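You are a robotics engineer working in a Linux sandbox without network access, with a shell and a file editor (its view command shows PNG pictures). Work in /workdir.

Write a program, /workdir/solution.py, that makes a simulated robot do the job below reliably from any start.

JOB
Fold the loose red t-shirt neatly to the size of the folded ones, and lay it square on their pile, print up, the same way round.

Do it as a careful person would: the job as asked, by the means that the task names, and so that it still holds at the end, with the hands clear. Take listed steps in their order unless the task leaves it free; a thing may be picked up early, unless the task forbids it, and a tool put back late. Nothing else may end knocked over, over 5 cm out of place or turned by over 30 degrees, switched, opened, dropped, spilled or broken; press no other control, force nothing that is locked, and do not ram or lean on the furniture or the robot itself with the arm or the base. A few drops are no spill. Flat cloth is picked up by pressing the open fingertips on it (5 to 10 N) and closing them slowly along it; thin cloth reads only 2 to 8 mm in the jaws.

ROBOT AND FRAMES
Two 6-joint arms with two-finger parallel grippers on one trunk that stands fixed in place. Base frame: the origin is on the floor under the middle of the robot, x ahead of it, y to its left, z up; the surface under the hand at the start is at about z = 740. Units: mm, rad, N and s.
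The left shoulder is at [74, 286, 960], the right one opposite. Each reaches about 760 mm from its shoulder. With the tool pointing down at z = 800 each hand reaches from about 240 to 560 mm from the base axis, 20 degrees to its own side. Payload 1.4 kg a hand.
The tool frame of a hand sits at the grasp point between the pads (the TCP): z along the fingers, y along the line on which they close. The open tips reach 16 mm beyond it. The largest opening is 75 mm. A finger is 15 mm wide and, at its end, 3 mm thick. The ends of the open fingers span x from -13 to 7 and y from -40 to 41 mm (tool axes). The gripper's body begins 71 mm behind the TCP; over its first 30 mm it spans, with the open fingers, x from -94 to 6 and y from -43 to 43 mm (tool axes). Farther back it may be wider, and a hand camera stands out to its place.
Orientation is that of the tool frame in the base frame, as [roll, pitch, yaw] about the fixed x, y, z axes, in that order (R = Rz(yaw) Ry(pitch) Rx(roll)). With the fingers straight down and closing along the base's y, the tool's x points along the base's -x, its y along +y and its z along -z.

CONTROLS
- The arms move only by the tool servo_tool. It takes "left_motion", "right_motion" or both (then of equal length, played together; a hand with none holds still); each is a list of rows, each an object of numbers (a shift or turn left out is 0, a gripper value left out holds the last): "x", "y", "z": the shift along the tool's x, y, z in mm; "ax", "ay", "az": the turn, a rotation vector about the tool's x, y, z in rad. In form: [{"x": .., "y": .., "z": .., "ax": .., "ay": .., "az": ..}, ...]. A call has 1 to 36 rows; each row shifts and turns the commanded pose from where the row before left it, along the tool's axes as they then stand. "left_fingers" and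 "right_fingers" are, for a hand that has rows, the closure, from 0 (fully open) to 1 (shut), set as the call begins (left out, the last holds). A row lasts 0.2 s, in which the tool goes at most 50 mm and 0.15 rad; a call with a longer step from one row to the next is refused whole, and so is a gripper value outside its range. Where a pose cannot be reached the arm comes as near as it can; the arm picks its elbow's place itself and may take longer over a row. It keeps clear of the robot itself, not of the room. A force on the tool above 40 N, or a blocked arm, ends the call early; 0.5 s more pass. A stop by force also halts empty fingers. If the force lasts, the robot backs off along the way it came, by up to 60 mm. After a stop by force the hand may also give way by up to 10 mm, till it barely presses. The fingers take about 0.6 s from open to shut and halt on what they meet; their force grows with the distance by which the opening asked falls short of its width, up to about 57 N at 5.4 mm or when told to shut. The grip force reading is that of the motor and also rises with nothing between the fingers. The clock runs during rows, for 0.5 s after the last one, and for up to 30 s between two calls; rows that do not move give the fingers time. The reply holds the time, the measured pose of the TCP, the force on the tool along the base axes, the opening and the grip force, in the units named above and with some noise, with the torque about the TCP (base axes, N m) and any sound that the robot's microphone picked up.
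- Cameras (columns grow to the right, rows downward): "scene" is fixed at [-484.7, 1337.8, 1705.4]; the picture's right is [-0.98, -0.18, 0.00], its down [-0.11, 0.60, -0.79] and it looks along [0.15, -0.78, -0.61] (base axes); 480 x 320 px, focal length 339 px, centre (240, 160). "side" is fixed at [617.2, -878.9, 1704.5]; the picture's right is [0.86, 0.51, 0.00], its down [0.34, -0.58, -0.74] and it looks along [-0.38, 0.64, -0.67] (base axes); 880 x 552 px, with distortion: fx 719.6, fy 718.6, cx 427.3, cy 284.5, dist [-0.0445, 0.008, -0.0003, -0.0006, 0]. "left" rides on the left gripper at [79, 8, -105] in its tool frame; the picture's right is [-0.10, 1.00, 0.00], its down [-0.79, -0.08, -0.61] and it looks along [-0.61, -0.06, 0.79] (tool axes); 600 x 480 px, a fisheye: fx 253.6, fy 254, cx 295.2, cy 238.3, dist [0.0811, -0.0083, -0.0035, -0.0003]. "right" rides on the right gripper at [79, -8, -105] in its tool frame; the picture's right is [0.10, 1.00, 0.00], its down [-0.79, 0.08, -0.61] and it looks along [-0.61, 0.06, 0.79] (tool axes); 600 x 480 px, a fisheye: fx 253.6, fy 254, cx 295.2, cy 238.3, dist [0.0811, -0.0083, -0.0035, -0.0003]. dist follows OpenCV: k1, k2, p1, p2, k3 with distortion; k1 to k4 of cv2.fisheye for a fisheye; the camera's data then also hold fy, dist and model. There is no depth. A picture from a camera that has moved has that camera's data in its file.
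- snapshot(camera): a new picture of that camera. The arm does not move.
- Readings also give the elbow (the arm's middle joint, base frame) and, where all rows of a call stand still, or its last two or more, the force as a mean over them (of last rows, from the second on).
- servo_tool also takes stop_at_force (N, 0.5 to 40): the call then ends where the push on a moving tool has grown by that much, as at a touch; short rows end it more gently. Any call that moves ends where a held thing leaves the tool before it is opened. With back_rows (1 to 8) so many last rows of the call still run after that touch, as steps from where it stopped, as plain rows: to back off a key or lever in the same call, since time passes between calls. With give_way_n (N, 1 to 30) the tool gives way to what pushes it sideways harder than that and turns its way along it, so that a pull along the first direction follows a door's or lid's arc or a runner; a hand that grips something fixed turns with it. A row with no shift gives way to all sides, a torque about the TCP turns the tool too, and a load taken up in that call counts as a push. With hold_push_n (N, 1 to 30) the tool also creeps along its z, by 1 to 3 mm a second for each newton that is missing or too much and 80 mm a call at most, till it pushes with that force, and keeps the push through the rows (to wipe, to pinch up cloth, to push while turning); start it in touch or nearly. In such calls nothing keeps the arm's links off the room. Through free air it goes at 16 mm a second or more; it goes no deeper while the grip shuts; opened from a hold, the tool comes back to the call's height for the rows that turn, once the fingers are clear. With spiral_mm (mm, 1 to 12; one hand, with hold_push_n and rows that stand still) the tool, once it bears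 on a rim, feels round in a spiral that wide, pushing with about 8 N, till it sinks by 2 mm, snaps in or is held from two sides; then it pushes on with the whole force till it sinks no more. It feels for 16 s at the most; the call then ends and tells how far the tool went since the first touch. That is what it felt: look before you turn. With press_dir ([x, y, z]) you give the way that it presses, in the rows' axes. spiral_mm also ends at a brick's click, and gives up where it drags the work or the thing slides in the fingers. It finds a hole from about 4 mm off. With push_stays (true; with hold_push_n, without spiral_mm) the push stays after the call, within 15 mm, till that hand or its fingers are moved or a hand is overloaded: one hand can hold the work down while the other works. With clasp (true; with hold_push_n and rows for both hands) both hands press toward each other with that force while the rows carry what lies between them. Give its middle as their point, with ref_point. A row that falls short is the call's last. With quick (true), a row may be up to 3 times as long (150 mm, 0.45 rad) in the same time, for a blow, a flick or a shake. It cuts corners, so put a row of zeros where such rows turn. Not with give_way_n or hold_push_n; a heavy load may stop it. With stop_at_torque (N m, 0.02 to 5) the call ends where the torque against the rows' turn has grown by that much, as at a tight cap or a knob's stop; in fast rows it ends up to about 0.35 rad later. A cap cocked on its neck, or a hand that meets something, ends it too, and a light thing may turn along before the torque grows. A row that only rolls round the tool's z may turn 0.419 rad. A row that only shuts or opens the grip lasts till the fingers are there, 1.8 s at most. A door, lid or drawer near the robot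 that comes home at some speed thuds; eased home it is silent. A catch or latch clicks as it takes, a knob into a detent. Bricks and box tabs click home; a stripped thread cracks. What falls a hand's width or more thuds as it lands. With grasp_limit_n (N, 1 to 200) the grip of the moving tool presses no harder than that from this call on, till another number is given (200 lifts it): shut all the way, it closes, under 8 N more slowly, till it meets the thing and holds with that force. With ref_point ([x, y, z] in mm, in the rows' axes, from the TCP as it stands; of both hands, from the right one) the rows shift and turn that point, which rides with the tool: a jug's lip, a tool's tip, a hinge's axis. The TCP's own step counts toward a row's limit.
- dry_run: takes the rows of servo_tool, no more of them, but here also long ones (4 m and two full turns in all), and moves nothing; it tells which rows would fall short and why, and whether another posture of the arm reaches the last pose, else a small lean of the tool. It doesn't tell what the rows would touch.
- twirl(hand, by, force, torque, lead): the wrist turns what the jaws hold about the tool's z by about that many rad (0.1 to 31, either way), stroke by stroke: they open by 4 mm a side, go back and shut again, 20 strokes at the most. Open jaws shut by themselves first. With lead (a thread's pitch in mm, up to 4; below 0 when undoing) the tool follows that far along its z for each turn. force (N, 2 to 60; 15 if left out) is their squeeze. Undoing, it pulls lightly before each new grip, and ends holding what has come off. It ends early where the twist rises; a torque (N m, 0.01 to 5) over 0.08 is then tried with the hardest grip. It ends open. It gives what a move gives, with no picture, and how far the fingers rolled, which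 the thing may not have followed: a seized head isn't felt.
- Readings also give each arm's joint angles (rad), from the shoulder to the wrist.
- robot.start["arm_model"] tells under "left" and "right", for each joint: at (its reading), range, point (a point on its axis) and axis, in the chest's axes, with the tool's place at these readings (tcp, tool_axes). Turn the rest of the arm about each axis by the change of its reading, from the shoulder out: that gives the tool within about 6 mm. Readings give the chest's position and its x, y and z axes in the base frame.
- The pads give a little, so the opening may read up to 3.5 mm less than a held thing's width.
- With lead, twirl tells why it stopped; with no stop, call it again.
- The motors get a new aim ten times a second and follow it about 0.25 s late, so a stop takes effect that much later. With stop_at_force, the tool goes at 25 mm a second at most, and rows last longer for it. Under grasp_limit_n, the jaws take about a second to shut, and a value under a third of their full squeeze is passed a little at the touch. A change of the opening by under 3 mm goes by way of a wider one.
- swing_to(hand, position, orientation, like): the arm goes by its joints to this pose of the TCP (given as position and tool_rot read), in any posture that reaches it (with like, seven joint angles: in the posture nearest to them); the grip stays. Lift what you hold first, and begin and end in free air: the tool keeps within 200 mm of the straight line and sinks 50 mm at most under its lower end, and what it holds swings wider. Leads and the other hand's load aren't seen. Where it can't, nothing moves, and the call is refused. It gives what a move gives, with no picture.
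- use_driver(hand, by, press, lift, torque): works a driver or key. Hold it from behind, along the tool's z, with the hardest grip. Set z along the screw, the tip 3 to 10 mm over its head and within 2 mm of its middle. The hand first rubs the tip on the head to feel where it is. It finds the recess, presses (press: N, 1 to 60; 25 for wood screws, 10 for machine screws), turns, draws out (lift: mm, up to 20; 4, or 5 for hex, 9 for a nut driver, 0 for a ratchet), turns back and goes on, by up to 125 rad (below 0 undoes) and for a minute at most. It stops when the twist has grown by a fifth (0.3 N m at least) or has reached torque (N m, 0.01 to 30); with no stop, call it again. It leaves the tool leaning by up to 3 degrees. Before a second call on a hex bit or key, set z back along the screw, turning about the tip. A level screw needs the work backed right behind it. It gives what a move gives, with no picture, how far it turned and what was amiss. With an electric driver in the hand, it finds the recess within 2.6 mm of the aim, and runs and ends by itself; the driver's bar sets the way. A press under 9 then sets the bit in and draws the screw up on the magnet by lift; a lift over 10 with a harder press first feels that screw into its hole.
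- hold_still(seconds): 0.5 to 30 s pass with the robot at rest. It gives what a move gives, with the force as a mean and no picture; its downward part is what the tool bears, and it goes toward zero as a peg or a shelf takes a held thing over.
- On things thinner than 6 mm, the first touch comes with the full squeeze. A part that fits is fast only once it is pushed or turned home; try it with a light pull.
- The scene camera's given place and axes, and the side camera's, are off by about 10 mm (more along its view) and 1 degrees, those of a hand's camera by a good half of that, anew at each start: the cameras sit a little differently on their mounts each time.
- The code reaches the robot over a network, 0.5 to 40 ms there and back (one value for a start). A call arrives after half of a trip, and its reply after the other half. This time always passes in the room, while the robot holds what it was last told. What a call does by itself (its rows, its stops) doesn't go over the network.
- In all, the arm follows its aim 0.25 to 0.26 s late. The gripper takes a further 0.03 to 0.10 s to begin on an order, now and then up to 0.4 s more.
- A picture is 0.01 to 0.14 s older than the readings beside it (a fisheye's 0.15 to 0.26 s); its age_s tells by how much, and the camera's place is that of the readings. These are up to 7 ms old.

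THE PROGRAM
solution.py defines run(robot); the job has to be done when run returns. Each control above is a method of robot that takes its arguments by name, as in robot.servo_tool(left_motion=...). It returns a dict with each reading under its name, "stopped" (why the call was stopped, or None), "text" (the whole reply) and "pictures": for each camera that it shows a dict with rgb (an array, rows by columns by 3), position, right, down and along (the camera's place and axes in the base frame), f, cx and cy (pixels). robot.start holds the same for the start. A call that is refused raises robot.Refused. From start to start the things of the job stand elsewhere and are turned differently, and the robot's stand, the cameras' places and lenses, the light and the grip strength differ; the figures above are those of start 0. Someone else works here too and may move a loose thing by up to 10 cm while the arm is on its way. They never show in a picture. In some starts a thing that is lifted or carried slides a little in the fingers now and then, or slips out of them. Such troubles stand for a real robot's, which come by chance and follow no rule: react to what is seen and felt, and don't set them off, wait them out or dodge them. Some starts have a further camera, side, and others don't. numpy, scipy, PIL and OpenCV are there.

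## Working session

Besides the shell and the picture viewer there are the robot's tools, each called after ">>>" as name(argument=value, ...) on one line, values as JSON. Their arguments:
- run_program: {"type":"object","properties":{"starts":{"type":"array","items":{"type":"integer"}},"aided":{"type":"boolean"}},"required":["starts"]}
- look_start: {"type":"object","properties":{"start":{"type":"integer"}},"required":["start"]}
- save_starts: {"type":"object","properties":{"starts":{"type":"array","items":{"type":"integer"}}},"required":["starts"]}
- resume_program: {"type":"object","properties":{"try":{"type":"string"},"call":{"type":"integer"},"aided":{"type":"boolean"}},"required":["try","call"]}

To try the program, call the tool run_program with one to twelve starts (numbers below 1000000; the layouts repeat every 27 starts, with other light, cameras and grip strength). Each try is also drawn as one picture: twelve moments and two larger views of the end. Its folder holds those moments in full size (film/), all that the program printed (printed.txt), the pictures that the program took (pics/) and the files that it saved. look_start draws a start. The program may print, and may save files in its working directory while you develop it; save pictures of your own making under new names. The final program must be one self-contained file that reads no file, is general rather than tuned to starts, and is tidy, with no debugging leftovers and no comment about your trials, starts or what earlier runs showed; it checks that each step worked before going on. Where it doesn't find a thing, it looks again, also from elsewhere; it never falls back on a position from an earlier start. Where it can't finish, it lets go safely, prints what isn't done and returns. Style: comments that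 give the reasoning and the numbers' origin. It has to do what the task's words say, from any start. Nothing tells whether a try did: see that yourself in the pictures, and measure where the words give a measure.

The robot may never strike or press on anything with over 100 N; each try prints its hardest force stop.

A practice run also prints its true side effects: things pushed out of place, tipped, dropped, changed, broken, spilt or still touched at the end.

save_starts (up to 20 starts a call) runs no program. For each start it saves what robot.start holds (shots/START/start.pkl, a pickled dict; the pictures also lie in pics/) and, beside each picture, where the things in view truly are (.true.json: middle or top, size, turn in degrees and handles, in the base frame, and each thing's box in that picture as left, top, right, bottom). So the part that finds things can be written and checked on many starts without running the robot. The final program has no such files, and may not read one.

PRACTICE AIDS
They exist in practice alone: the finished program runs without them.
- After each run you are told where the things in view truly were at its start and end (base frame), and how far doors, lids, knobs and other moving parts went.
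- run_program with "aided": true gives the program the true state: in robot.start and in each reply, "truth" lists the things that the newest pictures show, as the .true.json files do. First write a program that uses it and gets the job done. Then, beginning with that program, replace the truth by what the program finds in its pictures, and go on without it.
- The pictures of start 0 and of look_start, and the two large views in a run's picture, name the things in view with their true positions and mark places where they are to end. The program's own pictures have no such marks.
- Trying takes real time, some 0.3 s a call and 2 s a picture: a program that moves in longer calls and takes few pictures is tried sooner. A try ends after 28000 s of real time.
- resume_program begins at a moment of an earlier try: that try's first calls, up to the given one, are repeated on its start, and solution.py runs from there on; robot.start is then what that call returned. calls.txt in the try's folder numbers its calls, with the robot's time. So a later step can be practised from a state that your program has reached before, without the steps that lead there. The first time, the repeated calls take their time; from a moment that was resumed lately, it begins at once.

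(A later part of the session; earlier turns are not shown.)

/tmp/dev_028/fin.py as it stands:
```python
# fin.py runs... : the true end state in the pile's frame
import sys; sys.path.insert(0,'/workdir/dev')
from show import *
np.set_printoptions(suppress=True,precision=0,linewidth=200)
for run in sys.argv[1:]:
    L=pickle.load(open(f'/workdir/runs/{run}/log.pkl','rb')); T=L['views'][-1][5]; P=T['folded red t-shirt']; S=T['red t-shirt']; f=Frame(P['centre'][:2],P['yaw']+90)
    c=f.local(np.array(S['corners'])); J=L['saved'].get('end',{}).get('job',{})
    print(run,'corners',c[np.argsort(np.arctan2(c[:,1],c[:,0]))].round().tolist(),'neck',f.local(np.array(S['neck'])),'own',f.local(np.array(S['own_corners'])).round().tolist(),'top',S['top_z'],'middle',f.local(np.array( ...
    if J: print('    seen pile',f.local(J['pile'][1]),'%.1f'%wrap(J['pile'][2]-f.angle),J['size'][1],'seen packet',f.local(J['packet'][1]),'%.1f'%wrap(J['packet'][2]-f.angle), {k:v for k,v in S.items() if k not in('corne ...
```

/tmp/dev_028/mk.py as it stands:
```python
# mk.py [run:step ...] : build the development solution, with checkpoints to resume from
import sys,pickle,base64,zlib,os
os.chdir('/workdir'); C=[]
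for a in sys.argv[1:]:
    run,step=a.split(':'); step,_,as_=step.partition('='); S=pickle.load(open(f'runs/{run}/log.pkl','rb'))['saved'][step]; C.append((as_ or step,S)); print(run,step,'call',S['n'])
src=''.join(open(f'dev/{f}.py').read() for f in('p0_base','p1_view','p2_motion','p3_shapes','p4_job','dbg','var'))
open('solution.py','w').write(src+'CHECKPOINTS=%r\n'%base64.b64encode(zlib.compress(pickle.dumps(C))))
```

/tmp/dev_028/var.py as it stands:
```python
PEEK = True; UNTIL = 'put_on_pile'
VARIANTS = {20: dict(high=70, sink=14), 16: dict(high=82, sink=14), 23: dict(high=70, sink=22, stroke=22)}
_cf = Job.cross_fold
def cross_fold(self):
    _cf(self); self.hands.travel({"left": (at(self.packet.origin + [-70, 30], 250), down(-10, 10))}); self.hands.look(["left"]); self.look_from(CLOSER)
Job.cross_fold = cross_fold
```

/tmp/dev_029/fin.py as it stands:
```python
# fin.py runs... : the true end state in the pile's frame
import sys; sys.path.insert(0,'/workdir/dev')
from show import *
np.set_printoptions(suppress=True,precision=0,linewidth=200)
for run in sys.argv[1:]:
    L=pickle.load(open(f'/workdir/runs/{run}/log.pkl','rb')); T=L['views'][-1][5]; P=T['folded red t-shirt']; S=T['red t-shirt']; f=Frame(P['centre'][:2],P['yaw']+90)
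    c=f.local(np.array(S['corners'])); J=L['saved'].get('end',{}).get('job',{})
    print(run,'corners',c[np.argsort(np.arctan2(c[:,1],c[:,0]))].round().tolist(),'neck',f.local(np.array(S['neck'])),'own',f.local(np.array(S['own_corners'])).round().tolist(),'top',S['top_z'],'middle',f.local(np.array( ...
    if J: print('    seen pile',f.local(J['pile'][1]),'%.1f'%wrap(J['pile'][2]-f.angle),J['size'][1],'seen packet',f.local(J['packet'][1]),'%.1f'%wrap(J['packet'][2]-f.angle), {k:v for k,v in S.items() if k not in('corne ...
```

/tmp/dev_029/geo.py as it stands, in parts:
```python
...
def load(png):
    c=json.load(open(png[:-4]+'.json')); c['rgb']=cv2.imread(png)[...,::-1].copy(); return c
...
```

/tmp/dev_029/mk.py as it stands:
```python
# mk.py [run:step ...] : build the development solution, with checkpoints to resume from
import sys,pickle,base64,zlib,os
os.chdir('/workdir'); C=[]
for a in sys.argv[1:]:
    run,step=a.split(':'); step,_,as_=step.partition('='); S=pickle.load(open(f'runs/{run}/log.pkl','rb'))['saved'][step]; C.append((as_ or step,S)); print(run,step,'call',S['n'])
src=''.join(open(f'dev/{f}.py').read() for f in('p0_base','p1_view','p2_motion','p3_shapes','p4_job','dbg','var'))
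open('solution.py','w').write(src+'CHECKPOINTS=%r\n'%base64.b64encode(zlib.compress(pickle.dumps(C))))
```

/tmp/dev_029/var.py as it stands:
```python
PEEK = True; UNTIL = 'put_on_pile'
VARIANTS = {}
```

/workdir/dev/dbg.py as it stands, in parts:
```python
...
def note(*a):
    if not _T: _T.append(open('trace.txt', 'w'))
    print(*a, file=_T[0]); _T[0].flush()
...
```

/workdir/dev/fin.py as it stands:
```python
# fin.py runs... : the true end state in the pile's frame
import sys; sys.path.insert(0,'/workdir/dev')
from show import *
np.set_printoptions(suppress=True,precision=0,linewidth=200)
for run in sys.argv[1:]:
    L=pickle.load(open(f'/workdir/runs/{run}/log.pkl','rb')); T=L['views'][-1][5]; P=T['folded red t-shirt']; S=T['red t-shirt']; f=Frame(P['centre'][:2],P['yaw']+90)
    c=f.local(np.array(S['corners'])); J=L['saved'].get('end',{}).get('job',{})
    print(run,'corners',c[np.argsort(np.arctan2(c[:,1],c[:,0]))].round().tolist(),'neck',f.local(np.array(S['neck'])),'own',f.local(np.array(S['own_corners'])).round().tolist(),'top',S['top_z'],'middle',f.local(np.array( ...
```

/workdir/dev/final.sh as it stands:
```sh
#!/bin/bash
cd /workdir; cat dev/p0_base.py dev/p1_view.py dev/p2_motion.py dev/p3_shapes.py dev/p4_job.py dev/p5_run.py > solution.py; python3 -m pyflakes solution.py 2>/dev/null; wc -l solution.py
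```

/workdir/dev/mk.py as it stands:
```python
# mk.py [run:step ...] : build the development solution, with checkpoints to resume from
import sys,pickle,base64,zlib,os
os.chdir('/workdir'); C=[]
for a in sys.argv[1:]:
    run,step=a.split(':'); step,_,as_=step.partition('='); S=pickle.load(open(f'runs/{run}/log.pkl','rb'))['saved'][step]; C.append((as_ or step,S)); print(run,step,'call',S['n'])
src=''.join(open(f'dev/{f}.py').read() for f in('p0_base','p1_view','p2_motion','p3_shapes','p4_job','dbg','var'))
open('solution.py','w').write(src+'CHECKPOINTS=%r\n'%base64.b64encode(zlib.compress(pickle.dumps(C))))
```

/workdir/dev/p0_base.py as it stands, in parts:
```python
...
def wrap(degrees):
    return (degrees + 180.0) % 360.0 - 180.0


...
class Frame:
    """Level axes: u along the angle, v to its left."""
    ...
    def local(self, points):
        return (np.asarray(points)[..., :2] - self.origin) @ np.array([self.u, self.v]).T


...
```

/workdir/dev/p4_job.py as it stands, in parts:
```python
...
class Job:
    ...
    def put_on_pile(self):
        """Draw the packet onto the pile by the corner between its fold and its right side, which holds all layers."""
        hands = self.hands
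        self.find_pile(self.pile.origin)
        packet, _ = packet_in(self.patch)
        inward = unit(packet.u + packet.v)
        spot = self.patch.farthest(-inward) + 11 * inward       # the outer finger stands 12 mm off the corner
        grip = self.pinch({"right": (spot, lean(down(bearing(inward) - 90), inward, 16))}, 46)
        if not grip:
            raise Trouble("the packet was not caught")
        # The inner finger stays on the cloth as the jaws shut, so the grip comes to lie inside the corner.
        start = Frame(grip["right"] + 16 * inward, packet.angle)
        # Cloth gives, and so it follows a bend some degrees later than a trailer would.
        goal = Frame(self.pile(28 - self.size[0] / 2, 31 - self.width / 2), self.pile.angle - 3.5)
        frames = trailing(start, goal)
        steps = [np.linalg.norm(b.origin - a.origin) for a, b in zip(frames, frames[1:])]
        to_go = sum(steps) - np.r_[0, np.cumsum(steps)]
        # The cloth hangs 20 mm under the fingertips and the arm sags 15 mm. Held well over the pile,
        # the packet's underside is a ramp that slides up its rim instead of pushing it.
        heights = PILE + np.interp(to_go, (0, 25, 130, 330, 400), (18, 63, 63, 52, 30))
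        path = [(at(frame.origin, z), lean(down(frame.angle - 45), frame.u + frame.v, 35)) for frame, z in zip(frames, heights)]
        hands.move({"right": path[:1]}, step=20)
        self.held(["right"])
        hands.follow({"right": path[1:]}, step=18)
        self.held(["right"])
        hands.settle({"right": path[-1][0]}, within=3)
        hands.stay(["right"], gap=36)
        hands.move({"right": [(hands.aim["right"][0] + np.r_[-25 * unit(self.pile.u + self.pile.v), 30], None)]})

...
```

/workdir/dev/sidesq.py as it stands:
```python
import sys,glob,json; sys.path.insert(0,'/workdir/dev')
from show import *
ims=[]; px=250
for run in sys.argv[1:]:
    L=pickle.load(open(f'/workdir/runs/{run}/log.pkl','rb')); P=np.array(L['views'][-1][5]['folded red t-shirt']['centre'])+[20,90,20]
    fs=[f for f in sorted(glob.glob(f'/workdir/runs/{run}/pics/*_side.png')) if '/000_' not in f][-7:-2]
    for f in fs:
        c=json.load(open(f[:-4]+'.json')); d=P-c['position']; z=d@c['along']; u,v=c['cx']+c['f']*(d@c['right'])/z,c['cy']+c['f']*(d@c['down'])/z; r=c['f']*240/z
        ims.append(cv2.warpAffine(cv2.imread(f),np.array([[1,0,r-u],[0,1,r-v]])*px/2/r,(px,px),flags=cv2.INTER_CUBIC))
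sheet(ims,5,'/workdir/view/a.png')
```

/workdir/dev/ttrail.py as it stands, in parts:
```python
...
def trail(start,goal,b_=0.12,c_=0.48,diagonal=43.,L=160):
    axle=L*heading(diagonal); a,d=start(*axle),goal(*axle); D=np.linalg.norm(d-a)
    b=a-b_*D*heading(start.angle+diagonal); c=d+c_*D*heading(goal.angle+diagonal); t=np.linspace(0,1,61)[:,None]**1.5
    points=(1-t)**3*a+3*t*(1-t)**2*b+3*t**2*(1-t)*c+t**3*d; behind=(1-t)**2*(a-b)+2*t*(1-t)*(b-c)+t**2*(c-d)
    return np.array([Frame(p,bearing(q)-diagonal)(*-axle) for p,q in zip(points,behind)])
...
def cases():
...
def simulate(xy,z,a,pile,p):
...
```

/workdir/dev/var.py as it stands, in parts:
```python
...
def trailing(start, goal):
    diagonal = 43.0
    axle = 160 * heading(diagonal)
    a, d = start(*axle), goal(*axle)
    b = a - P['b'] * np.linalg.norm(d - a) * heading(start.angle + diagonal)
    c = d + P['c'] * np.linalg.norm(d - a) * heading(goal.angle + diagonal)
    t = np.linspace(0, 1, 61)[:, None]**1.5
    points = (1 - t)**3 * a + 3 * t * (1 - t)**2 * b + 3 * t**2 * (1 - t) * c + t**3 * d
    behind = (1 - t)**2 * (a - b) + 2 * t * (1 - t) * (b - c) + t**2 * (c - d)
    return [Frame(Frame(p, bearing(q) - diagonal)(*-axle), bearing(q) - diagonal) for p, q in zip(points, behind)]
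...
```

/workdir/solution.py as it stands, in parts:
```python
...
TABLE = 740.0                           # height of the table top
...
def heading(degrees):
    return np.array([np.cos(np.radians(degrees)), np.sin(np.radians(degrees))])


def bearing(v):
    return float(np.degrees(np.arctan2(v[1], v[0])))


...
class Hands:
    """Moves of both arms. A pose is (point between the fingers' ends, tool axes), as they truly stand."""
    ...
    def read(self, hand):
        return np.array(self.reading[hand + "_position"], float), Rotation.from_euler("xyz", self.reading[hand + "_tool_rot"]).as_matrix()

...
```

View /workdir/view/a.png

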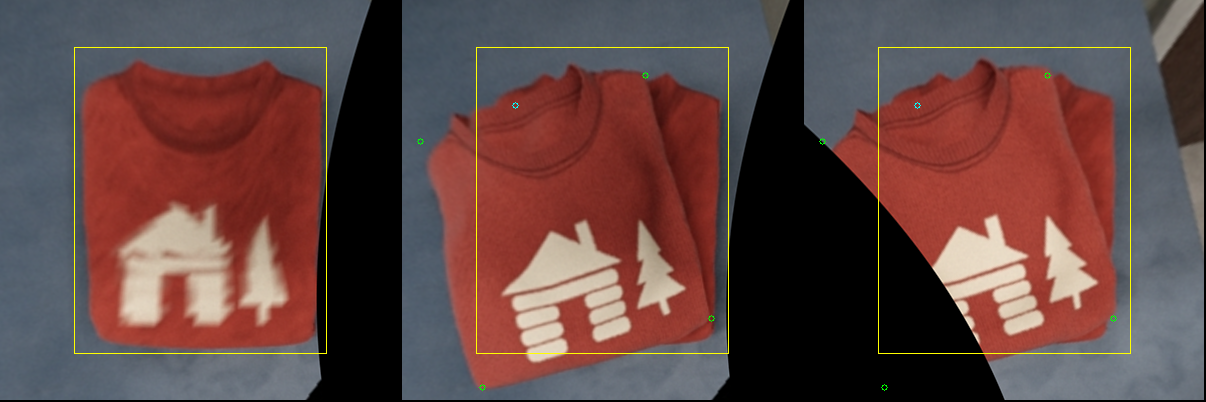

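```bash
cd /workdir; cat > /tmp/t3.py <<'E'
import sys; sys.path.insert(0,'/workdir/dev')
from ttrail import *
for c in cases():
    L=pickle.load(open(f"/workdir/runs/{c['run']}/log.pkl",'rb')); front=L['saved']['inspect']['job']['front'][1]
    t=simulate(c['xy'],c['z'],c['a'],c['pile'],[43,160,0,0,0]); xs=[max(Frame(g,a)(u,v)[0] for u in(-20,185) for v in(-20,160)) for g,a in zip(c['xy'][1:],t)]
    l=c['pile'].local(c['xy']); i=np.argmax((l[:,0]<114)&(l[:,1]<94)); 
    print(c['run'],'front',front,'max x - back %4.0f'%(max(xs)-front-590),'trailer end %5.1f actual %5.1f diff %5.1f'%(wrap(t[-1]-c['pile'].angle),wrap(c['b'].angle-c['pile'].angle),wrap(c['b'].angle-t[-1])),'enters',l[i].round(),'z',c['z'][i].round(),'max head %3.0f'%(t.max()-c['pile'].angle))
E
python3 /tmp/t3.py; python3 dev/sidesq.py 034_start38 035_start38
```

```text
030_start27 front 158.0 max x - back  -19 trailer end  -3.1 actual  -2.1 diff   1.0 enters [113.  76.] z 98.0 max head  14
031_start29 front 198.0 max x - back  -62 trailer end  -3.9 actual   1.4 diff   5.3 enters [108.  66.] z 99.0 max head  30
031_start35 front 200.0 max x - back  -80 trailer end  -3.1 actual   1.1 diff   4.2 enters [113.  71.] z 98.0 max head  33
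031_start45 front 198.0 max x - back  -21 trailer end  -3.7 actual  -4.9 diff  -1.2 enters [113.  32.] z 99.0 max head  61
031_start46 front 198.0 max x - back  -35 trailer end  -4.1 actual  -8.1 diff  -4.1 enters [111.  31.] z 99.0 max head  65
033_start28 front 198.0 max x - back  -45 trailer end  -4.7 actual  -7.9 diff  -3.2 enters [107.  37.] z 100.0 max head  58
033_start30 front 198.0 max x - back  -55 trailer end  -5.4 actual  -5.7 diff  -0.3 enters [110.  36.] z 99.0 max head  56
033_start32 front 198.0 max x - back  -55 trailer end  -3.4 actual   0.7 diff   4.1 enters [109.  78.] z 99.0 max head  24
033_start34 front 154.0 max x - back   -8 trailer end  -4.5 actual   2.9 diff   7.4 enters [107.  52.] z 99.0 max head  49
033_start38 front 248.0 max x - back   11 trailer end  -4.7 actual -11.9 diff  -7.2 enters [107.  -8.] z 101.0 max head  81
033_start51 front 248.0 max x - back -100 trailer end  -3.5 actual   2.2 diff   5.7 enters [111.  91.] z 98.0 max head  12
034_start38 front 248.0 max x - back  -22 trailer end   1.7 actual  -8.1 diff  -9.8 enters [89. 87.] z 117.0 max head  74
035_start38 front 248.0 max x - back  -46 trailer end  13.2 actual  15.6 diff   2.4 enters [54. 89.] z 112.0 max head  69
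```

View /workdir/view/a.png

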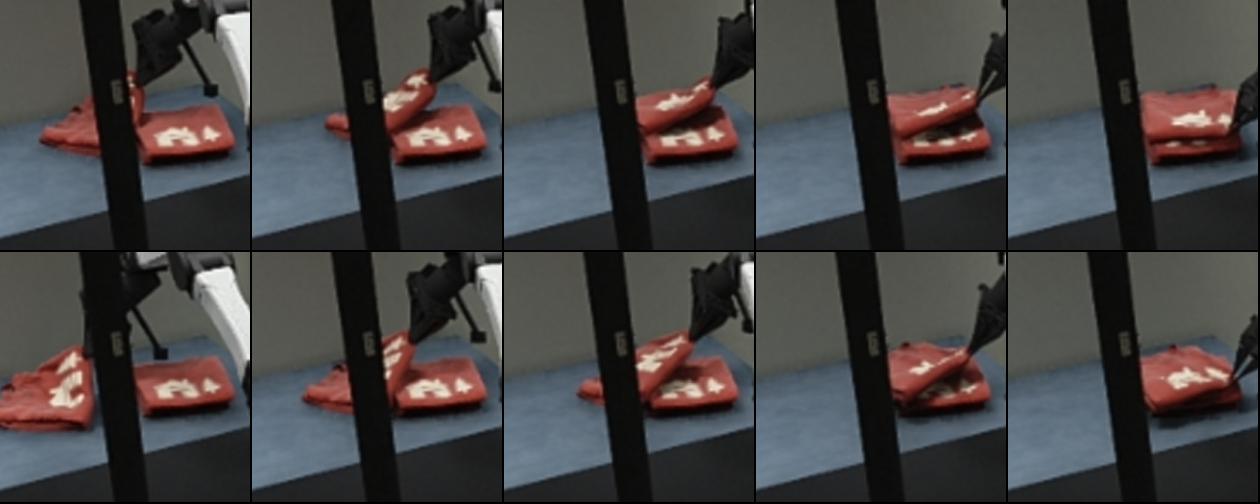

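```bash
cd /workdir; cat > /tmp/t4.py <<'E'
import sys; sys.path.insert(0,'/workdir/dev')
from ttrail import *
def contact(xy,a,pile):
    t=simulate(xy,xy[:,0]*0+100,a,pile,[43,160,0,0,0]); out=[]
    for e in (np.c_[np.full(9,-20),np.linspace(80,160,9)],np.c_[np.linspace(80,185,9),np.full(9,-20)]):
        for g,h in zip(xy[1:],t):
            l=pile.local(Frame(g,h)(*e.T)); on=(np.abs(l)<[108,90]).all(1)
            if on.any(): out.append('h %3.0f at %d %s'%(wrap(h-pile.angle),e[on][0].max(),l[on][0].round())); break
    l=pile.local(xy); i=np.argmax((l[:,0]<114)&(l[:,1]<94))
    return ' | '.join(out)+' enters %s vmin %.0f end %.1f'%(l[i].round(),l[:,1].min(),wrap(t[-1]-pile.angle)),t
C=cases()
for c in C:
    s,t=contact(c['xy'],c['a'],c['pile']); print(c['run'],'diff %5.1f'%wrap(c['b'].angle-t[-1]),s)
for c in C:
    if c['run'] in('033_start38','031_start46','033_start34','033_start32'):
        for b,cc in((.12,.48),(.12,.36),(.12,.25),(.12,.15)):
            xy=trail(Frame(c['xy'][0],c['a'].angle),Frame(c['pile'](-84,-62),c['pile'].angle-3.5),b,cc); print(c['run'],b,cc,contact(xy,c['a'],c['pile'])[0])
E
python3 /tmp/t4.py
```

```text
030_start27 diff   1.0 h   5 at 80 [ 9. 80.] | h   5 at 80 [105. -22.] enters [113.  76.] vmin -79 end -3.1
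031_start29 diff   5.3 h  12 at 80 [13. 81.] | h   8 at 80 [102. -24.] enters [108.  66.] vmin -74 end -3.9
031_start35 diff   4.2 h  20 at 80 [22. 84.] | h  12 at 80 [ 97. -32.] enters [113.  71.] vmin -76 end -3.1
031_start45 diff  -1.2 h  48 at 80 [46. 82.] | h  20 at 80 [104. -45.] enters [113.  32.] vmin -76 end -3.7
031_start46 diff  -4.1 h  53 at 80 [44. 86.] | h  22 at 80 [101. -44.] enters [111.  31.] vmin -73 end -4.1
033_start28 diff  -3.2 h  40 at 80 [40. 85.] | h  19 at 80 [107. -28.] enters [107.  37.] vmin -63 end -4.7
033_start30 diff  -0.3 h  44 at 80 [45. 89.] | h  20 at 80 [108. -34.] enters [110.  36.] vmin -66 end -5.4
033_start32 diff   4.1 h  12 at 80 [12. 89.] | h   8 at 80 [ 97. -20.] enters [109.  78.] vmin -64 end -3.4
033_start34 diff   7.4 h  27 at 80 [33. 90.] | h  15 at 80 [105. -25.] enters [107.  52.] vmin -67 end -4.5
033_start38 diff  -7.2 h  72 at 80 [49. 86.] | h  24 at 80 [ 99. -47.] enters [107.  -8.] vmin -66 end -4.7
033_start51 diff   5.7 h   6 at 80 [-0. 89.] | h   5 at 80 [ 99. -10.] enters [111.  91.] vmin -63 end -3.5
034_start38 diff  -9.8 h  68 at 80 [ 8. 88.] | h  37 at 80 [103. -21.] enters [89. 87.] vmin -68 end 1.7
035_start38 diff   2.4 h  62 at 80 [-26.  88.] | h  56 at 80 [108.  80.] enters [54. 89.] vmin -65 end 13.2
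031_start46 0.12 0.48 h  51 at 80 [40. 84.] | h  22 at 80 [101. -34.] enters [110.  38.] vmin -62 end -3.9
031_start46 0.12 0.36 h  51 at 80 [24. 81.] | h  26 at 80 [ 98. -42.] enters [105.  90.] vmin -69 end -3.9
031_start46 0.12 0.25 h  51 at 80 [ 7. 80.] | h  34 at 80 [108. -38.] enters [84. 89.] vmin -81 end -3.8
031_start46 0.12 0.15 h  49 at 80 [-9. 82.] | h  39 at 80 [107. -43.] enters [64. 89.] vmin -95 end -3.7
033_start32 0.12 0.48 h  11 at 80 [ 1. 83.] | h   9 at 80 [107.  -8.] enters [114.  89.] vmin -62 end -3.7
033_start32 0.12 0.36 h  14 at 80 [ 2. 83.] | h  12 at 80 [104. -11.] enters [106.  94.] vmin -62 end -3.7
033_start32 0.12 0.25 h  16 at 80 [ 0. 85.] | h  15 at 80 [108.  -4.] enters [94. 92.] vmin -63 end -3.6
033_start32 0.12 0.15 h  16 at 80 [-9. 82.] | h  16 at 80 [102.  -7.] enters [84. 93.] vmin -71 end -3.6
033_start34 0.12 0.48 h  25 at 80 [23. 86.] | h  15 at 80 [104. -18.] enters [113.  69.] vmin -62 end -3.9
033_start34 0.12 0.36 h  30 at 80 [19. 86.] | h  18 at 80 [ 95. -31.] enters [110.  90.] vmin -62 end -3.8
033_start34 0.12 0.25 h  32 at 80 [ 7. 80.] | h  23 at 80 [100. -30.] enters [92. 88.] vmin -69 end -3.8
033_start34 0.12 0.15 h  34 at 80 [-1. 89.] | h  30 at 80 [107. -17.] enters [75. 88.] vmin -82 end -3.7
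033_start38 0.12 0.48 h  72 at 80 [46. 87.] | h  25 at 80 [ 98. -44.] enters [112.   6.] vmin -64 end -4.0
033_start38 0.12 0.36 h  71 at 80 [23. 84.] | h  30 at 80 [100. -50.] enters [103.  88.] vmin -76 end -4.0
033_start38 0.12 0.25 h  69 at 80 [ 1. 83.] | h  37 at 80 [106. -53.] enters [80. 84.] vmin -90 end -3.8
033_start38 0.12 0.15 h  67 at 80 [-21.  84.] | h  41 at 80 [104. -64.] enters [54. 93.] vmin -103 end -3.6
```

```bash
cd /workdir; sed -i "s/^P = dict.*/P = dict(b=0.12, c=0.17, off=2, go=(0, 25, 130, 330, 400), z=(18, 63, 70, 70, 30), cuts=(250, 180, 110, 50))/" dev/var.py; python3 dev/mk.py 033_start38:put_on_pile
```

```text
033_start38 put_on_pile call 142
```

>>> resume_program(try="033_start38", call=142, aided=true)

```text
start 38: the program ran to its end; ended at 220 s after 33 calls; force stops 0; side effects: none; picture: runs/036_start38/film.png
truly, at the start (base frame, mm): red t-shirt middle [535.0, 58.0, 744.0], its own corners (two of the hem, then the upper outer ends) [[394.0, 291.0, 756.0], [483.0, -28.0, 749.0], [568.0, -207.0, 743.0], [611.0, 82.0, 749.0]], the middle of its top edge [723.0, 11.0, 742.0], 82% lying open; red tape gun middle [455.0, 486.0, 769.0], turned 0.0 degrees
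truly, at the end (base frame, mm): red t-shirt middle [575.0, -342.0, 793.0], its own corners (two of the hem, then the upper outer ends) [[685.0, -328.0, 792.0], [673.0, -386.0, 796.0], [616.0, -298.0, 799.0], [602.0, -384.0, 792.0]], the middle of its top edge [673.0, -364.0, 797.0], 27% lying open; folded red t-shirt middle [584.0, -349.0, 771.0], turned -104.0 degrees; folded red t-shirt middle [593.0, -349.0, 750.0], turned -107.0 degrees; red tape gun middle [455.0, 486.0, 769.0], turned 0.0 degrees
the shirt measures 214 x 200 mm on a pile of 223 x 189 mm, is turned by 5 degrees and reaches 14 mm beyond the pile
```

```bash
cd /workdir; grep -E " at |follow|put_on_pile.carry " runs/036_start38/trace.txt | cut -c1-200; python3 dev/fin.py 036_start38; python3 dev/sidesq.py 036_start38
```

```text
154 t=195.9 r= 108 put_on_pile.carry | r n3 [522 -42  59] off[ -9  -5 -13] F[ 3  0 -1] g5.2 
155 t=201.1 r= 174 put_on_pile.carry | r n22 [ 645 -340   95] off[-11   1 -17] F[ 3  0 -1] g4.8 
    at 250 51 [[524.0, -236.0, 772.0], [635.0, -345.0, 836.0], [787.0, -258.0, 765.0], [670.0, -115.0, 753.0]] [584.0, -349.0, 771.0] -104.0
157 t=202.5 r= 199 put_on_pile.carry | r n4 [ 631 -404   99] off[ -9  -1 -13] F[-1  0  0] g4.8 
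    at 180 45 [[526.0, -281.0, 787.0], [622.0, -408.0, 840.0], [772.0, -333.0, 758.0], [672.0, -176.0, 752.0]] [584.0, -349.0, 771.0] -104.0
159 t=204.1 r= 231 put_on_pile.carry | r n5 [ 572 -441   95] off[ -8  -1 -15] F[ 4 -2  0] g4.8 
    at 110 25 [[507.0, -293.0, 785.0], [563.0, -444.0, 838.0], [735.0, -407.0, 765.0], [691.0, -239.0, 755.0]] [584.0, -349.0, 771.0] -104.0
161 t=205.4 r= 258 put_on_pile.carry | r n4 [ 531 -434   96] off[ -7  -4 -12] F[ 3 -2  1] g4.6 
    at 50 10 [[496.0, -276.0, 785.0], [535.0, -446.0, 844.0], [700.0, -442.0, 786.0], [693.0, -252.0, 781.0]] [584.0, -349.0, 771.0] -104.0
163 t=207.2 r= 298 put_on_pile.carry | r n6 [ 483 -397   55] off[-4 -9 -5] F[ 1 -2  1] g4.3 
    at -1 -14 [[482.0, -412.0, 802.0], [650.0, -460.0, 788.0], [693.0, -266.0, 784.0], [498.0, -246.0, 804.0]] [584.0, -349.0, 771.0] -104.0
169 t=211.1 r= 382 put_on_pile.carry | r n1 [ 469 -399   92] off[-4 -7 -9] F[ 1  0 -1] g36.3 
036_start38 corners [[-99.0, -78.0], [86.0, -93.0], [87.0, 105.0], [-107.0, 85.0]] neck [90.  7.] own [[93.0, 45.0], [95.0, -14.0], [19.0, 57.0], [26.0, -30.0]] top 821.0 middle [-10.   5.]
```

View /workdir/view/a.png

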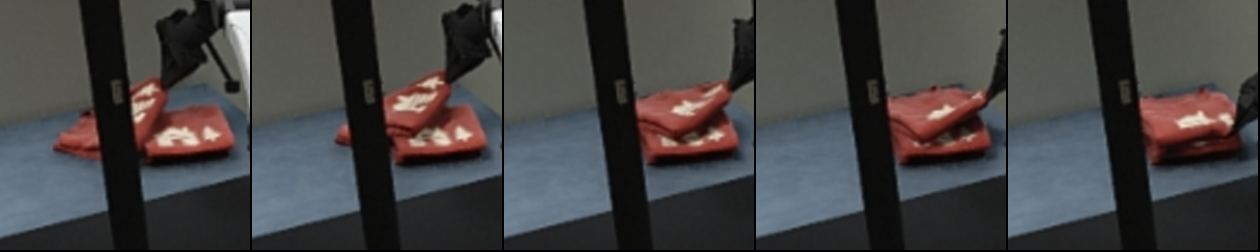

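```bash
cd /workdir; cp dev/var.py /tmp/var_carry.py; cp /tmp/var0.py dev/var.py; python3 - <<'E'
def sub(f,a,b,n=1):
    s=open(f).read(); assert s.count(a)==n,(f,a,s.count(a)); open(f,'w').write(s.replace(a,b))
J='dev/p4_job.py'; S='dev/p3_shapes.py'
sub(S,'''    a, d = start(*axle), goal(*axle)
    # Turning early and ending on a long bend keeps the corner leading while the packet climbs the pile.
    b = a - 0.12 * np.linalg.norm(d - a) * heading(start.angle + diagonal)
    c = d + 0.48 * np.linalg.norm(d - a) * heading(goal.angle + diagonal)
''','''    # The more it comes from the side, the shorter the last bend: its underside has to meet the pile's
    # far corner before its fold does. Cloth turns some degrees less than a trailer; the rim turns it on.
    aside = bearing(goal.local(start.origin))
    bend, lag = (np.interp(aside, (63, 80, 96), values) for values in ((0.48, 0.34, 0.17), (-5, -2, 1)))
    goal = Frame(goal.origin, goal.angle + lag)
    a, d = start(*axle), goal(*axle)
    b = a - 0.12 * np.linalg.norm(d - a) * heading(start.angle + diagonal)
    c = d + bend * np.linalg.norm(d - a) * heading(goal.angle + diagonal)
''')
sub(J,'''        # Cloth gives, and so it follows a bend some degrees later than a trailer would.
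        goal = Frame(self.pile(28 - self.size[0] / 2, 31 - self.width / 2), self.pile.angle - 3.5)
''','''        goal = Frame(self.pile(22 - self.size[0] / 2, 27 - self.width / 2), self.pile.angle)
''')
sub(J,"(18, 63, 63, 52, 30)","(18, 63, 68, 65, 30)")
open('dev/dbg.py','a').write('''_follow = Hands.follow
def follow(self, paths, gap=None, step=46.0, **o):
    if len(paths.get('right', ())) == 60: note('PATH', [(p - [0, 0, TABLE]).round(1).tolist() for p, _ in paths['right']])
    return _follow(self, paths, gap, step, **o)
Hands.follow = follow
''')
E
python3 dev/mk.py; python3 -c "import ast;ast.parse(open('/workdir/solution.py').read())"; cat dev/var.py
```

```text
PEEK = False; UNTIL = 'inspect'
VARIANTS = {}
```

>>> run_program(starts=[4,6,12,13,14,17,19,22,26], aided=true)

```text
start 4: the program ran to its end; ended at 274 s after 209 calls; force stops 0; side effects: none; picture: runs/037_start4/film.png
truly, at the start (base frame, mm): red t-shirt middle [462.0, 125.0, 744.0], its own corners (two of the hem, then the upper outer ends) [[320.0, 356.0, 756.0], [410.0, 38.0, 749.0], [497.0, -141.0, 743.0], [538.0, 148.0, 749.0]], the middle of its top edge [650.0, 78.0, 742.0], 82% lying open; folded red t-shirt middle [390.0, -307.0, 771.0], turned -80.0 degrees; folded red t-shirt middle [401.0, -295.0, 750.0], turned -83.0 degrees; red tape gun middle [405.0, 535.0, 769.0], turned 0.0 degrees
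truly, at the end (base frame, mm): red t-shirt middle [382.0, -313.0, 793.0], its own corners (two of the hem, then the upper outer ends) [[450.0, -285.0, 790.0], [456.0, -330.0, 795.0], [437.0, -262.0, 796.0], [424.0, -355.0, 791.0]], the middle of its top edge [497.0, -289.0, 783.0], 28% lying open; folded red t-shirt middle [389.0, -307.0, 771.0], turned -81.0 degrees; folded red t-shirt middle [401.0, -295.0, 750.0], turned -83.0 degrees; red tape gun middle [405.0, 535.0, 769.0], turned 0.0 degrees
the shirt measures 231 x 190 mm on a pile of 222 x 189 mm, is turned by -1 degrees and reaches 12 mm beyond the pile

start 6: the program ran to its end; ended at 94 s after 81 calls; force stops 1, the hardest at 46 N; side effects: none; picture: runs/037_start6/film.png
truly, at the start (base frame, mm): red t-shirt middle [398.0, -25.0, 744.0], its own corners (two of the hem, then the upper outer ends) [[217.0, 178.0, 756.0], [362.0, -119.0, 749.0], [479.0, -280.0, 743.0], [468.0, 12.0, 749.0]], the middle of its top edge [591.0, -37.0, 742.0], 82% lying open; folded red t-shirt middle [350.0, -386.0, 771.0], turned -93.0 degrees; folded red t-shirt middle [360.0, -385.0, 750.0], turned -95.0 degrees; red tape gun middle [406.0, 435.0, 769.0], turned 0.0 degrees
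truly, at the end (base frame, mm): red t-shirt middle [609.0, -7.0, 745.0], its own corners (two of the hem, then the upper outer ends) [[574.0, 245.0, 755.0], [540.0, -82.0, 749.0], [582.0, -271.0, 741.0], [671.0, -1.0, 748.0]], the middle of its top edge [767.0, -86.0, 742.0], 74% lying open; folded red t-shirt middle [350.0, -386.0, 771.0], turned -93.0 degrees; folded red t-shirt middle [360.0, -385.0, 750.0], turned -95.0 degrees; red tape gun middle [406.0, 435.0, 769.0], turned 0.0 degrees
truly, parts that move: brown carton back bottom flap turns from 90 (shut) to 0 (open) degrees: 0 at the start, 0 to 0 on the way, 0 at the end; brown carton back wall turns from 90 (shut) to 0 (open) degrees: 178 at the start, 178 to 178 on the way, 178 at the end; brown carton right top flap turns from 90 (shut) to 0 (open) degrees: -0 at the start, -0 to -0 on the way, -0 at the end; brown carton back top flap turns from 90 (shut) to 0 (open) degrees: 0 at the start, 0 to 0 on the way, 0 at the end; brown carton right bottom flap turns from 90 (shut) to 0 (open) degrees: -0 at the start, -0 to -0 on the way, -0 at the end; brown carton right wall turns from 90 (shut) to 0 (open) degrees: 2 at the start, 2 to 2 on the way, 2 at the end
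FAILED first_fold Trouble('a move was cut short: stopped in row 8 (left hand): the force on the tool passed its limit at 46 N (the readings are from after the stop); the commanded pose is now the measured one')

start 12: the program ran to its end; ended at 208 s after 174 calls; force stops 0; side effects: none; picture: runs/037_start12/film.png
truly, at the start (base frame, mm): red t-shirt middle [433.0, -52.0, 744.0], its own corners (two of the hem, then the upper outer ends) [[328.0, 199.0, 756.0], [368.0, -129.0, 749.0], [427.0, -319.0, 743.0], [511.0, -40.0, 749.0]], the middle of its top edge [611.0, -126.0, 742.0], 81% lying open; folded red t-shirt middle [317.0, -488.0, 771.0], turned -91.0 degrees; folded red t-shirt middle [327.0, -486.0, 750.0], turned -93.0 degrees; red tape gun middle [356.0, 335.0, 769.0], turned 0.0 degrees
truly, at the end (base frame, mm): red t-shirt middle [614.0, 12.0, 752.0], its own corners (two of the hem, then the upper outer ends) [[701.0, 65.0, 751.0], [699.0, -6.0, 754.0], [667.0, 65.0, 754.0], [628.0, -9.0, 746.0]], the middle of its top edge [727.0, 24.0, 742.0], 28% lying open; folded red t-shirt middle [317.0, -488.0, 771.0], turned -91.0 degrees; folded red t-shirt middle [327.0, -486.0, 750.0], turned -93.0 degrees; brown carton back wall middle [337.0, 550.0, 751.0], turned to 178.0 degrees (shut 90.0, open 0.0); brown carton right wall middle [337.0, 515.0, 744.0], turned to 2.0 degrees (shut 90.0, open 0.0); brown carton back bottom flap middle [256.0, 550.0, 751.0], turned to 0.0 degrees (shut 90.0, open 0.0); brown carton back top flap middle [418.0, 550.0, 751.0], turned to 0.0 degrees (shut 90.0, open 0.0); red tape gun middle [356.0, 335.0, 769.0], turned 0.0 degrees; brown carton front bottom flap middle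 [256.0, 690.0, 742.0], turned to 0.0 degrees (shut 90.0, open 0.0); brown carton front top flap middle [418.0, 690.0, 742.0], turned to 0.0 degrees (shut 90.0, open 0.0); brown carton left wall middle [337.0, 725.0, 748.0], turned to 2.0 degrees (shut 90.0, open 0.0); brown carton left bottom flap middle [260.0, 725.0, 748.0], turned to 0.0 degrees (shut 90.0, open 0.0); carton leaflet middle [641.0, 620.0, 873.0], turned -90.0 degrees; brown carton left top flap middle [414.0, 725.0, 748.0], turned to 0.0 degrees (shut 90.0, open 0.0)
truly, parts that move: brown carton right wall turns from 90 (shut) to 0 (open) degrees: 2 at the start, 2 to 2 on the way, 2 at the end; brown carton right bottom flap turns from 90 (shut) to 0 (open) degrees: -0 at the start, -0 to -0 on the way, -0 at the end; brown carton back wall turns from 90 (shut) to 0 (open) degrees: 178 at the start, 178 to 178 on the way, 178 at the end; brown carton back bottom flap turns from 90 (shut) to 0 (open) degrees: 0 at the start, 0 to 0 on the way, 0 at the end; brown carton back top flap turns from 90 (shut) to 0 (open) degrees: 0 at the start, 0 to 0 on the way, 0 at the end; brown carton right top flap turns from 90 (shut) to 0 (open) degrees: -0 at the start, -0 to -0 on the way, -0 at the end; brown carton front bottom flap turns from 90 (shut) to 0 (open) degrees: 0 at the start, 0 to 0 on the way, 0 at the end; brown carton front top flap turns from 90 (shut) to 0 (open) degrees: 0 at the start, 0 to 0 on the way, 0 at the end
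FAILED cross_fold Trouble('the shirt is not wholly to be seen')

start 13: the program ran to its end; ended at 232 s after 183 calls; force stops 0; side effects: none; picture: runs/037_start13/film.png
truly, at the start (base frame, mm): red t-shirt middle [431.0, 71.0, 744.0], its own corners (two of the hem, then the upper outer ends) [[210.0, 228.0, 756.0], [417.0, -29.0, 749.0], [567.0, -159.0, 743.0], [491.0, 123.0, 749.0]], the middle of its top edge [622.0, 103.0, 742.0], 82% lying open; folded red t-shirt middle [338.0, -342.0, 771.0], turned -90.0 degrees; folded red t-shirt middle [348.0, -339.0, 750.0], turned -92.0 degrees; red tape gun middle [356.0, 485.0, 769.0], turned 0.0 degrees
truly, at the end (base frame, mm): red t-shirt middle [415.0, 47.0, 748.0], its own corners (two of the hem, then the upper outer ends) [[641.0, 79.0, 754.0], [635.0, 19.0, 758.0], [292.0, 104.0, 748.0], [294.0, 11.0, 759.0]], the middle of its top edge [234.0, 65.0, 742.0], 51% lying open; folded red t-shirt middle [338.0, -342.0, 771.0], turned -90.0 degrees; folded red t-shirt middle [348.0, -339.0, 750.0], turned -92.0 degrees; red tape gun middle [356.0, 485.0, 769.0], turned 0.0 degrees
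truly, parts that move: brown carton back wall turns from 90 (shut) to 0 (open) degrees: 178 at the start, 178 to 178 on the way, 178 at the end; brown carton right wall turns from 90 (shut) to 0 (open) degrees: 2 at the start, 2 to 2 on the way, 2 at the end; brown carton right top flap turns from 90 (shut) to 0 (open) degrees: -0 at the start, -0 to -0 on the way, -0 at the end; brown carton right bottom flap turns from 90 (shut) to 0 (open) degrees: -0 at the start, -0 to -0 on the way, -0 at the end; brown carton back top flap turns from 90 (shut) to 0 (open) degrees: 0 at the start, 0 to 0 on the way, 0 at the end; brown carton back bottom flap turns from 90 (shut) to 0 (open) degrees: 0 at the start, 0 to 0 on the way, 0 at the end
FAILED cross_fold Trouble('a move was cut short: out of reach')

start 14: the program ran to its end; ended at 223 s after 166 calls; force stops 0; side effects: none; picture: runs/037_start14/film.png
truly, at the start (base frame, mm): red t-shirt middle [446.0, 40.0, 744.0], its own corners (two of the hem, then the upper outer ends) [[207.0, 169.0, 756.0], [444.0, -61.0, 749.0], [609.0, -173.0, 743.0], [500.0, 98.0, 749.0]], the middle of its top edge [632.0, 94.0, 742.0], 82% lying open; folded red t-shirt middle [396.0, -399.0, 771.0], turned -95.0 degrees; folded red t-shirt middle [406.0, -401.0, 750.0], turned -97.0 degrees; red tape gun middle [356.0, 435.0, 769.0], turned 0.0 degrees
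truly, at the end (base frame, mm): red t-shirt middle [399.0, -415.0, 792.0], its own corners (two of the hem, then the upper outer ends) [[486.0, -384.0, 792.0], [467.0, -447.0, 788.0], [472.0, -388.0, 798.0], [431.0, -448.0, 789.0]], the middle of its top edge [511.0, -434.0, 777.0], 29% lying open; folded red t-shirt middle [394.0, -400.0, 771.0], turned -95.0 degrees; folded red t-shirt middle [405.0, -401.0, 750.0], turned -97.0 degrees; red tape gun middle [356.0, 435.0, 769.0], turned 0.0 degrees
truly, parts that move: brown carton right top flap turns from 90 (shut) to 0 (open) degrees: -0 at the start, -0 to -0 on the way, -0 at the end; brown carton back wall turns from 90 (shut) to 0 (open) degrees: 178 at the start, 178 to 178 on the way, 178 at the end; brown carton back top flap turns from 90 (shut) to 0 (open) degrees: 0 at the start, 0 to 0 on the way, 0 at the end; brown carton back bottom flap turns from 90 (shut) to 0 (open) degrees: 0 at the start, 0 to 0 on the way, 0 at the end; brown carton right wall turns from 90 (shut) to 0 (open) degrees: 2 at the start, 2 to 2 on the way, 2 at the end; brown carton right bottom flap turns from 90 (shut) to 0 (open) degrees: -0 at the start, -0 to -0 on the way, -0 at the end
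FAILED inspect Trouble('the shirt measures 231 x 207 mm on a pile of 225 x 190 mm, is turned by -4 degrees and reaches 28 mm beyond the pile')
the shirt measures 231 x 207 mm on a pile of 225 x 190 mm, is turned by -4 degrees and reaches 28 mm beyond the pile

start 17: the program ran to its end; ended at 268 s after 215 calls; force stops 0; side effects: none; picture: runs/037_start17/film.png
truly, at the start (base frame, mm): red t-shirt middle [437.0, 56.0, 744.0], its own corners (two of the hem, then the upper outer ends) [[315.0, 299.0, 756.0], [379.0, -26.0, 749.0], [451.0, -211.0, 743.0], [515.0, 74.0, 749.0]], the middle of its top edge [621.0, -5.0, 742.0], 82% lying open; folded red t-shirt middle [432.0, -341.0, 771.0], turned -102.0 degrees; folded red t-shirt middle [441.0, -343.0, 750.0], turned -104.0 degrees; red tape gun middle [356.0, 485.0, 769.0], turned 0.0 degrees
truly, at the end (base frame, mm): red t-shirt middle [425.0, -326.0, 793.0], its own corners (two of the hem, then the upper outer ends) [[495.0, -306.0, 790.0], [493.0, -346.0, 788.0], [488.0, -294.0, 797.0], [490.0, -353.0, 792.0]], the middle of its top edge [540.0, -352.0, 783.0], 30% lying open; folded red t-shirt middle [432.0, -341.0, 771.0], turned -102.0 degrees; folded red t-shirt middle [441.0, -343.0, 750.0], turned -104.0 degrees; red tape gun middle [356.0, 485.0, 769.0], turned 0.0 degrees
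truly, parts that move: brown carton right top flap turns from 90 (shut) to 0 (open) degrees: -0 at the start, -0 to -0 on the way, -0 at the end; brown carton right bottom flap turns from 90 (shut) to 0 (open) degrees: -0 at the start, -0 to -0 on the way, -0 at the end; brown carton back wall turns from 90 (shut) to 0 (open) degrees: 178 at the start, 178 to 178 on the way, 178 at the end; brown carton right wall turns from 90 (shut) to 0 (open) degrees: 2 at the start, 2 to 2 on the way, 2 at the end
FAILED inspect Trouble('the shirt measures 226 x 208 mm on a pile of 221 x 188 mm, is turned by 5 degrees and reaches 30 mm beyond the pile')
the shirt measures 226 x 208 mm on a pile of 221 x 188 mm, is turned by 5 degrees and reaches 30 mm beyond the pile

start 19: the program ran to its end; ended at 213 s after 162 calls; force stops 0; side effects: none; picture: runs/037_start19/film.png
truly, at the start (base frame, mm): red t-shirt middle [475.0, 102.0, 744.0], its own corners (two of the hem, then the upper outer ends) [[345.0, 340.0, 756.0], [419.0, 18.0, 749.0], [497.0, -165.0, 743.0], [552.0, 122.0, 749.0]], the middle of its top edge [661.0, 46.0, 742.0], 82% lying open; red tape gun middle [406.0, 485.0, 769.0], turned 0.0 degrees; folded red t-shirt middle [467.0, -352.0, 771.0], turned -101.0 degrees; folded red t-shirt middle [477.0, -354.0, 750.0], turned -103.0 degrees
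truly, at the end (base frame, mm): red t-shirt middle [458.0, -347.0, 793.0], its own corners (two of the hem, then the upper outer ends) [[554.0, -345.0, 792.0], [549.0, -389.0, 794.0], [510.0, -308.0, 800.0], [448.0, -352.0, 789.0]], the middle of its top edge [567.0, -372.0, 789.0], 27% lying open; folded red t-shirt middle [467.0, -352.0, 771.0], turned -101.0 degrees; folded red t-shirt middle [477.0, -354.0, 750.0], turned -103.0 degrees; red tape gun middle [406.0, 485.0, 769.0], turned 0.0 degrees
truly, parts that move: brown carton right bottom flap turns from 90 (shut) to 0 (open) degrees: -0 at the start, -0 to -0 on the way, -0 at the end; brown carton back bottom flap turns from 90 (shut) to 0 (open) degrees: 0 at the start, 0 to 0 on the way, 0 at the end; brown carton right wall turns from 90 (shut) to 0 (open) degrees: 2 at the start, 2 to 2 on the way, 2 at the end; brown carton right top flap turns from 90 (shut) to 0 (open) degrees: -0 at the start, -0 to -0 on the way, -0 at the end; brown carton back top flap turns from 90 (shut) to 0 (open) degrees: 0 at the start, 0 to 0 on the way, 0 at the end; brown carton back wall turns from 90 (shut) to 0 (open) degrees: 178 at the start, 178 to 178 on the way, 178 at the end
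the shirt measures 222 x 195 mm on a pile of 223 x 190 mm, is turned by 1 degrees and reaches 7 mm beyond the pile

start 22: the program ran to its end; ended at 208 s after 161 calls; force stops 0; side effects: none; picture: runs/037_start22/film.png
truly, at the start (base frame, mm): red t-shirt middle [411.0, 95.0, 744.0], its own corners (two of the hem, then the upper outer ends) [[239.0, 305.0, 756.0], [372.0, 2.0, 749.0], [482.0, -163.0, 743.0], [483.0, 129.0, 749.0]], the middle of its top edge [603.0, 76.0, 742.0], 82% lying open; folded red t-shirt middle [425.0, -365.0, 771.0], turned -74.0 degrees; folded red t-shirt middle [435.0, -353.0, 750.0], turned -77.0 degrees; red tape gun middle [406.0, 485.0, 769.0], turned 0.0 degrees
truly, at the end (base frame, mm): red t-shirt middle [409.0, -364.0, 792.0], its own corners (two of the hem, then the upper outer ends) [[480.0, -284.0, 792.0], [501.0, -368.0, 795.0], [433.0, -305.0, 796.0], [452.0, -389.0, 791.0]], the middle of its top edge [519.0, -333.0, 783.0], 29% lying open; folded red t-shirt middle [425.0, -365.0, 771.0], turned -74.0 degrees; folded red t-shirt middle [435.0, -353.0, 750.0], turned -77.0 degrees; red tape gun middle [406.0, 485.0, 769.0], turned 0.0 degrees
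truly, parts that move: brown carton right bottom flap turns from 90 (shut) to 0 (open) degrees: -0 at the start, -0 to -0 on the way, -0 at the end; brown carton back bottom flap turns from 90 (shut) to 0 (open) degrees: 0 at the start, 0 to 0 on the way, 0 at the end; brown carton right wall turns from 90 (shut) to 0 (open) degrees: 2 at the start, 2 to 2 on the way, 2 at the end
the shirt measures 223 x 206 mm on a pile of 223 x 190 mm, is turned by 2 degrees and reaches 10 mm beyond the pile

start 26: the program ran to its end; ended at 206 s after 174 calls; force stops 0; side effects: none; picture: runs/037_start26/film.png
truly, at the start (base frame, mm): red t-shirt middle [443.0, 152.0, 744.0], its own corners (two of the hem, then the upper outer ends) [[312.0, 390.0, 756.0], [388.0, 68.0, 749.0], [466.0, -115.0, 743.0], [520.0, 172.0, 749.0]], the middle of its top edge [629.0, 97.0, 742.0], 82% lying open; folded red t-shirt middle [405.0, -317.0, 771.0], turned -85.0 degrees; folded red t-shirt middle [417.0, -309.0, 750.0], turned -88.0 degrees
truly, at the end (base frame, mm): red t-shirt middle [620.0, 44.0, 752.0], its own corners (two of the hem, then the upper outer ends) [[699.0, 117.0, 752.0], [715.0, 43.0, 747.0], [649.0, 103.0, 760.0], [659.0, 2.0, 750.0]], the middle of its top edge [728.0, 81.0, 750.0], 28% lying open; red tape gun middle [356.0, 535.0, 769.0], turned 0.0 degrees; folded red t-shirt middle [405.0, -317.0, 771.0], turned -85.0 degrees; folded red t-shirt middle [417.0, -309.0, 750.0], turned -88.0 degrees; brown carton right wall middle [337.0, 715.0, 744.0], turned to 2.0 degrees (shut 90.0, open 0.0); brown carton right bottom flap middle [260.0, 715.0, 744.0], turned to -0.0 degrees (shut 90.0, open 0.0); brown carton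 right top flap middle [414.0, 715.0, 744.0], turned to -0.0 degrees (shut 90.0, open 0.0); brown carton back wall middle [337.0, 750.0, 751.0], turned to 178.0 degrees (shut 90.0, open 0.0); brown carton back bottom flap middle [256.0, 750.0, 751.0], turned to 0.0 degrees (shut 90.0, open 0.0); brown carton back top flap middle [418.0, 750.0, 751.0], turned to 0.0 degrees (shut 90.0, open 0.0)
truly, parts that move: brown carton right top flap turns from 90 (shut) to 0 (open) degrees: -0 at the start, -0 to -0 on the way, -0 at the end; brown carton right wall turns from 90 (shut) to 0 (open) degrees: 2 at the start, 2 to 2 on the way, 2 at the end; brown carton right bottom flap turns from 90 (shut) to 0 (open) degrees: -0 at the start, -0 to -0 on the way, -0 at the end; brown carton back top flap turns from 90 (shut) to 0 (open) degrees: 0 at the start, 0 to 0 on the way, 0 at the end; brown carton back wall turns from 90 (shut) to 0 (open) degrees: 178 at the start, 178 to 178 on the way, 178 at the end; brown carton back bottom flap turns from 90 (shut) to 0 (open) degrees: 0 at the start, 0 to 0 on the way, 0 at the end
FAILED cross_fold Trouble('the shirt is not wholly to be seen')
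```

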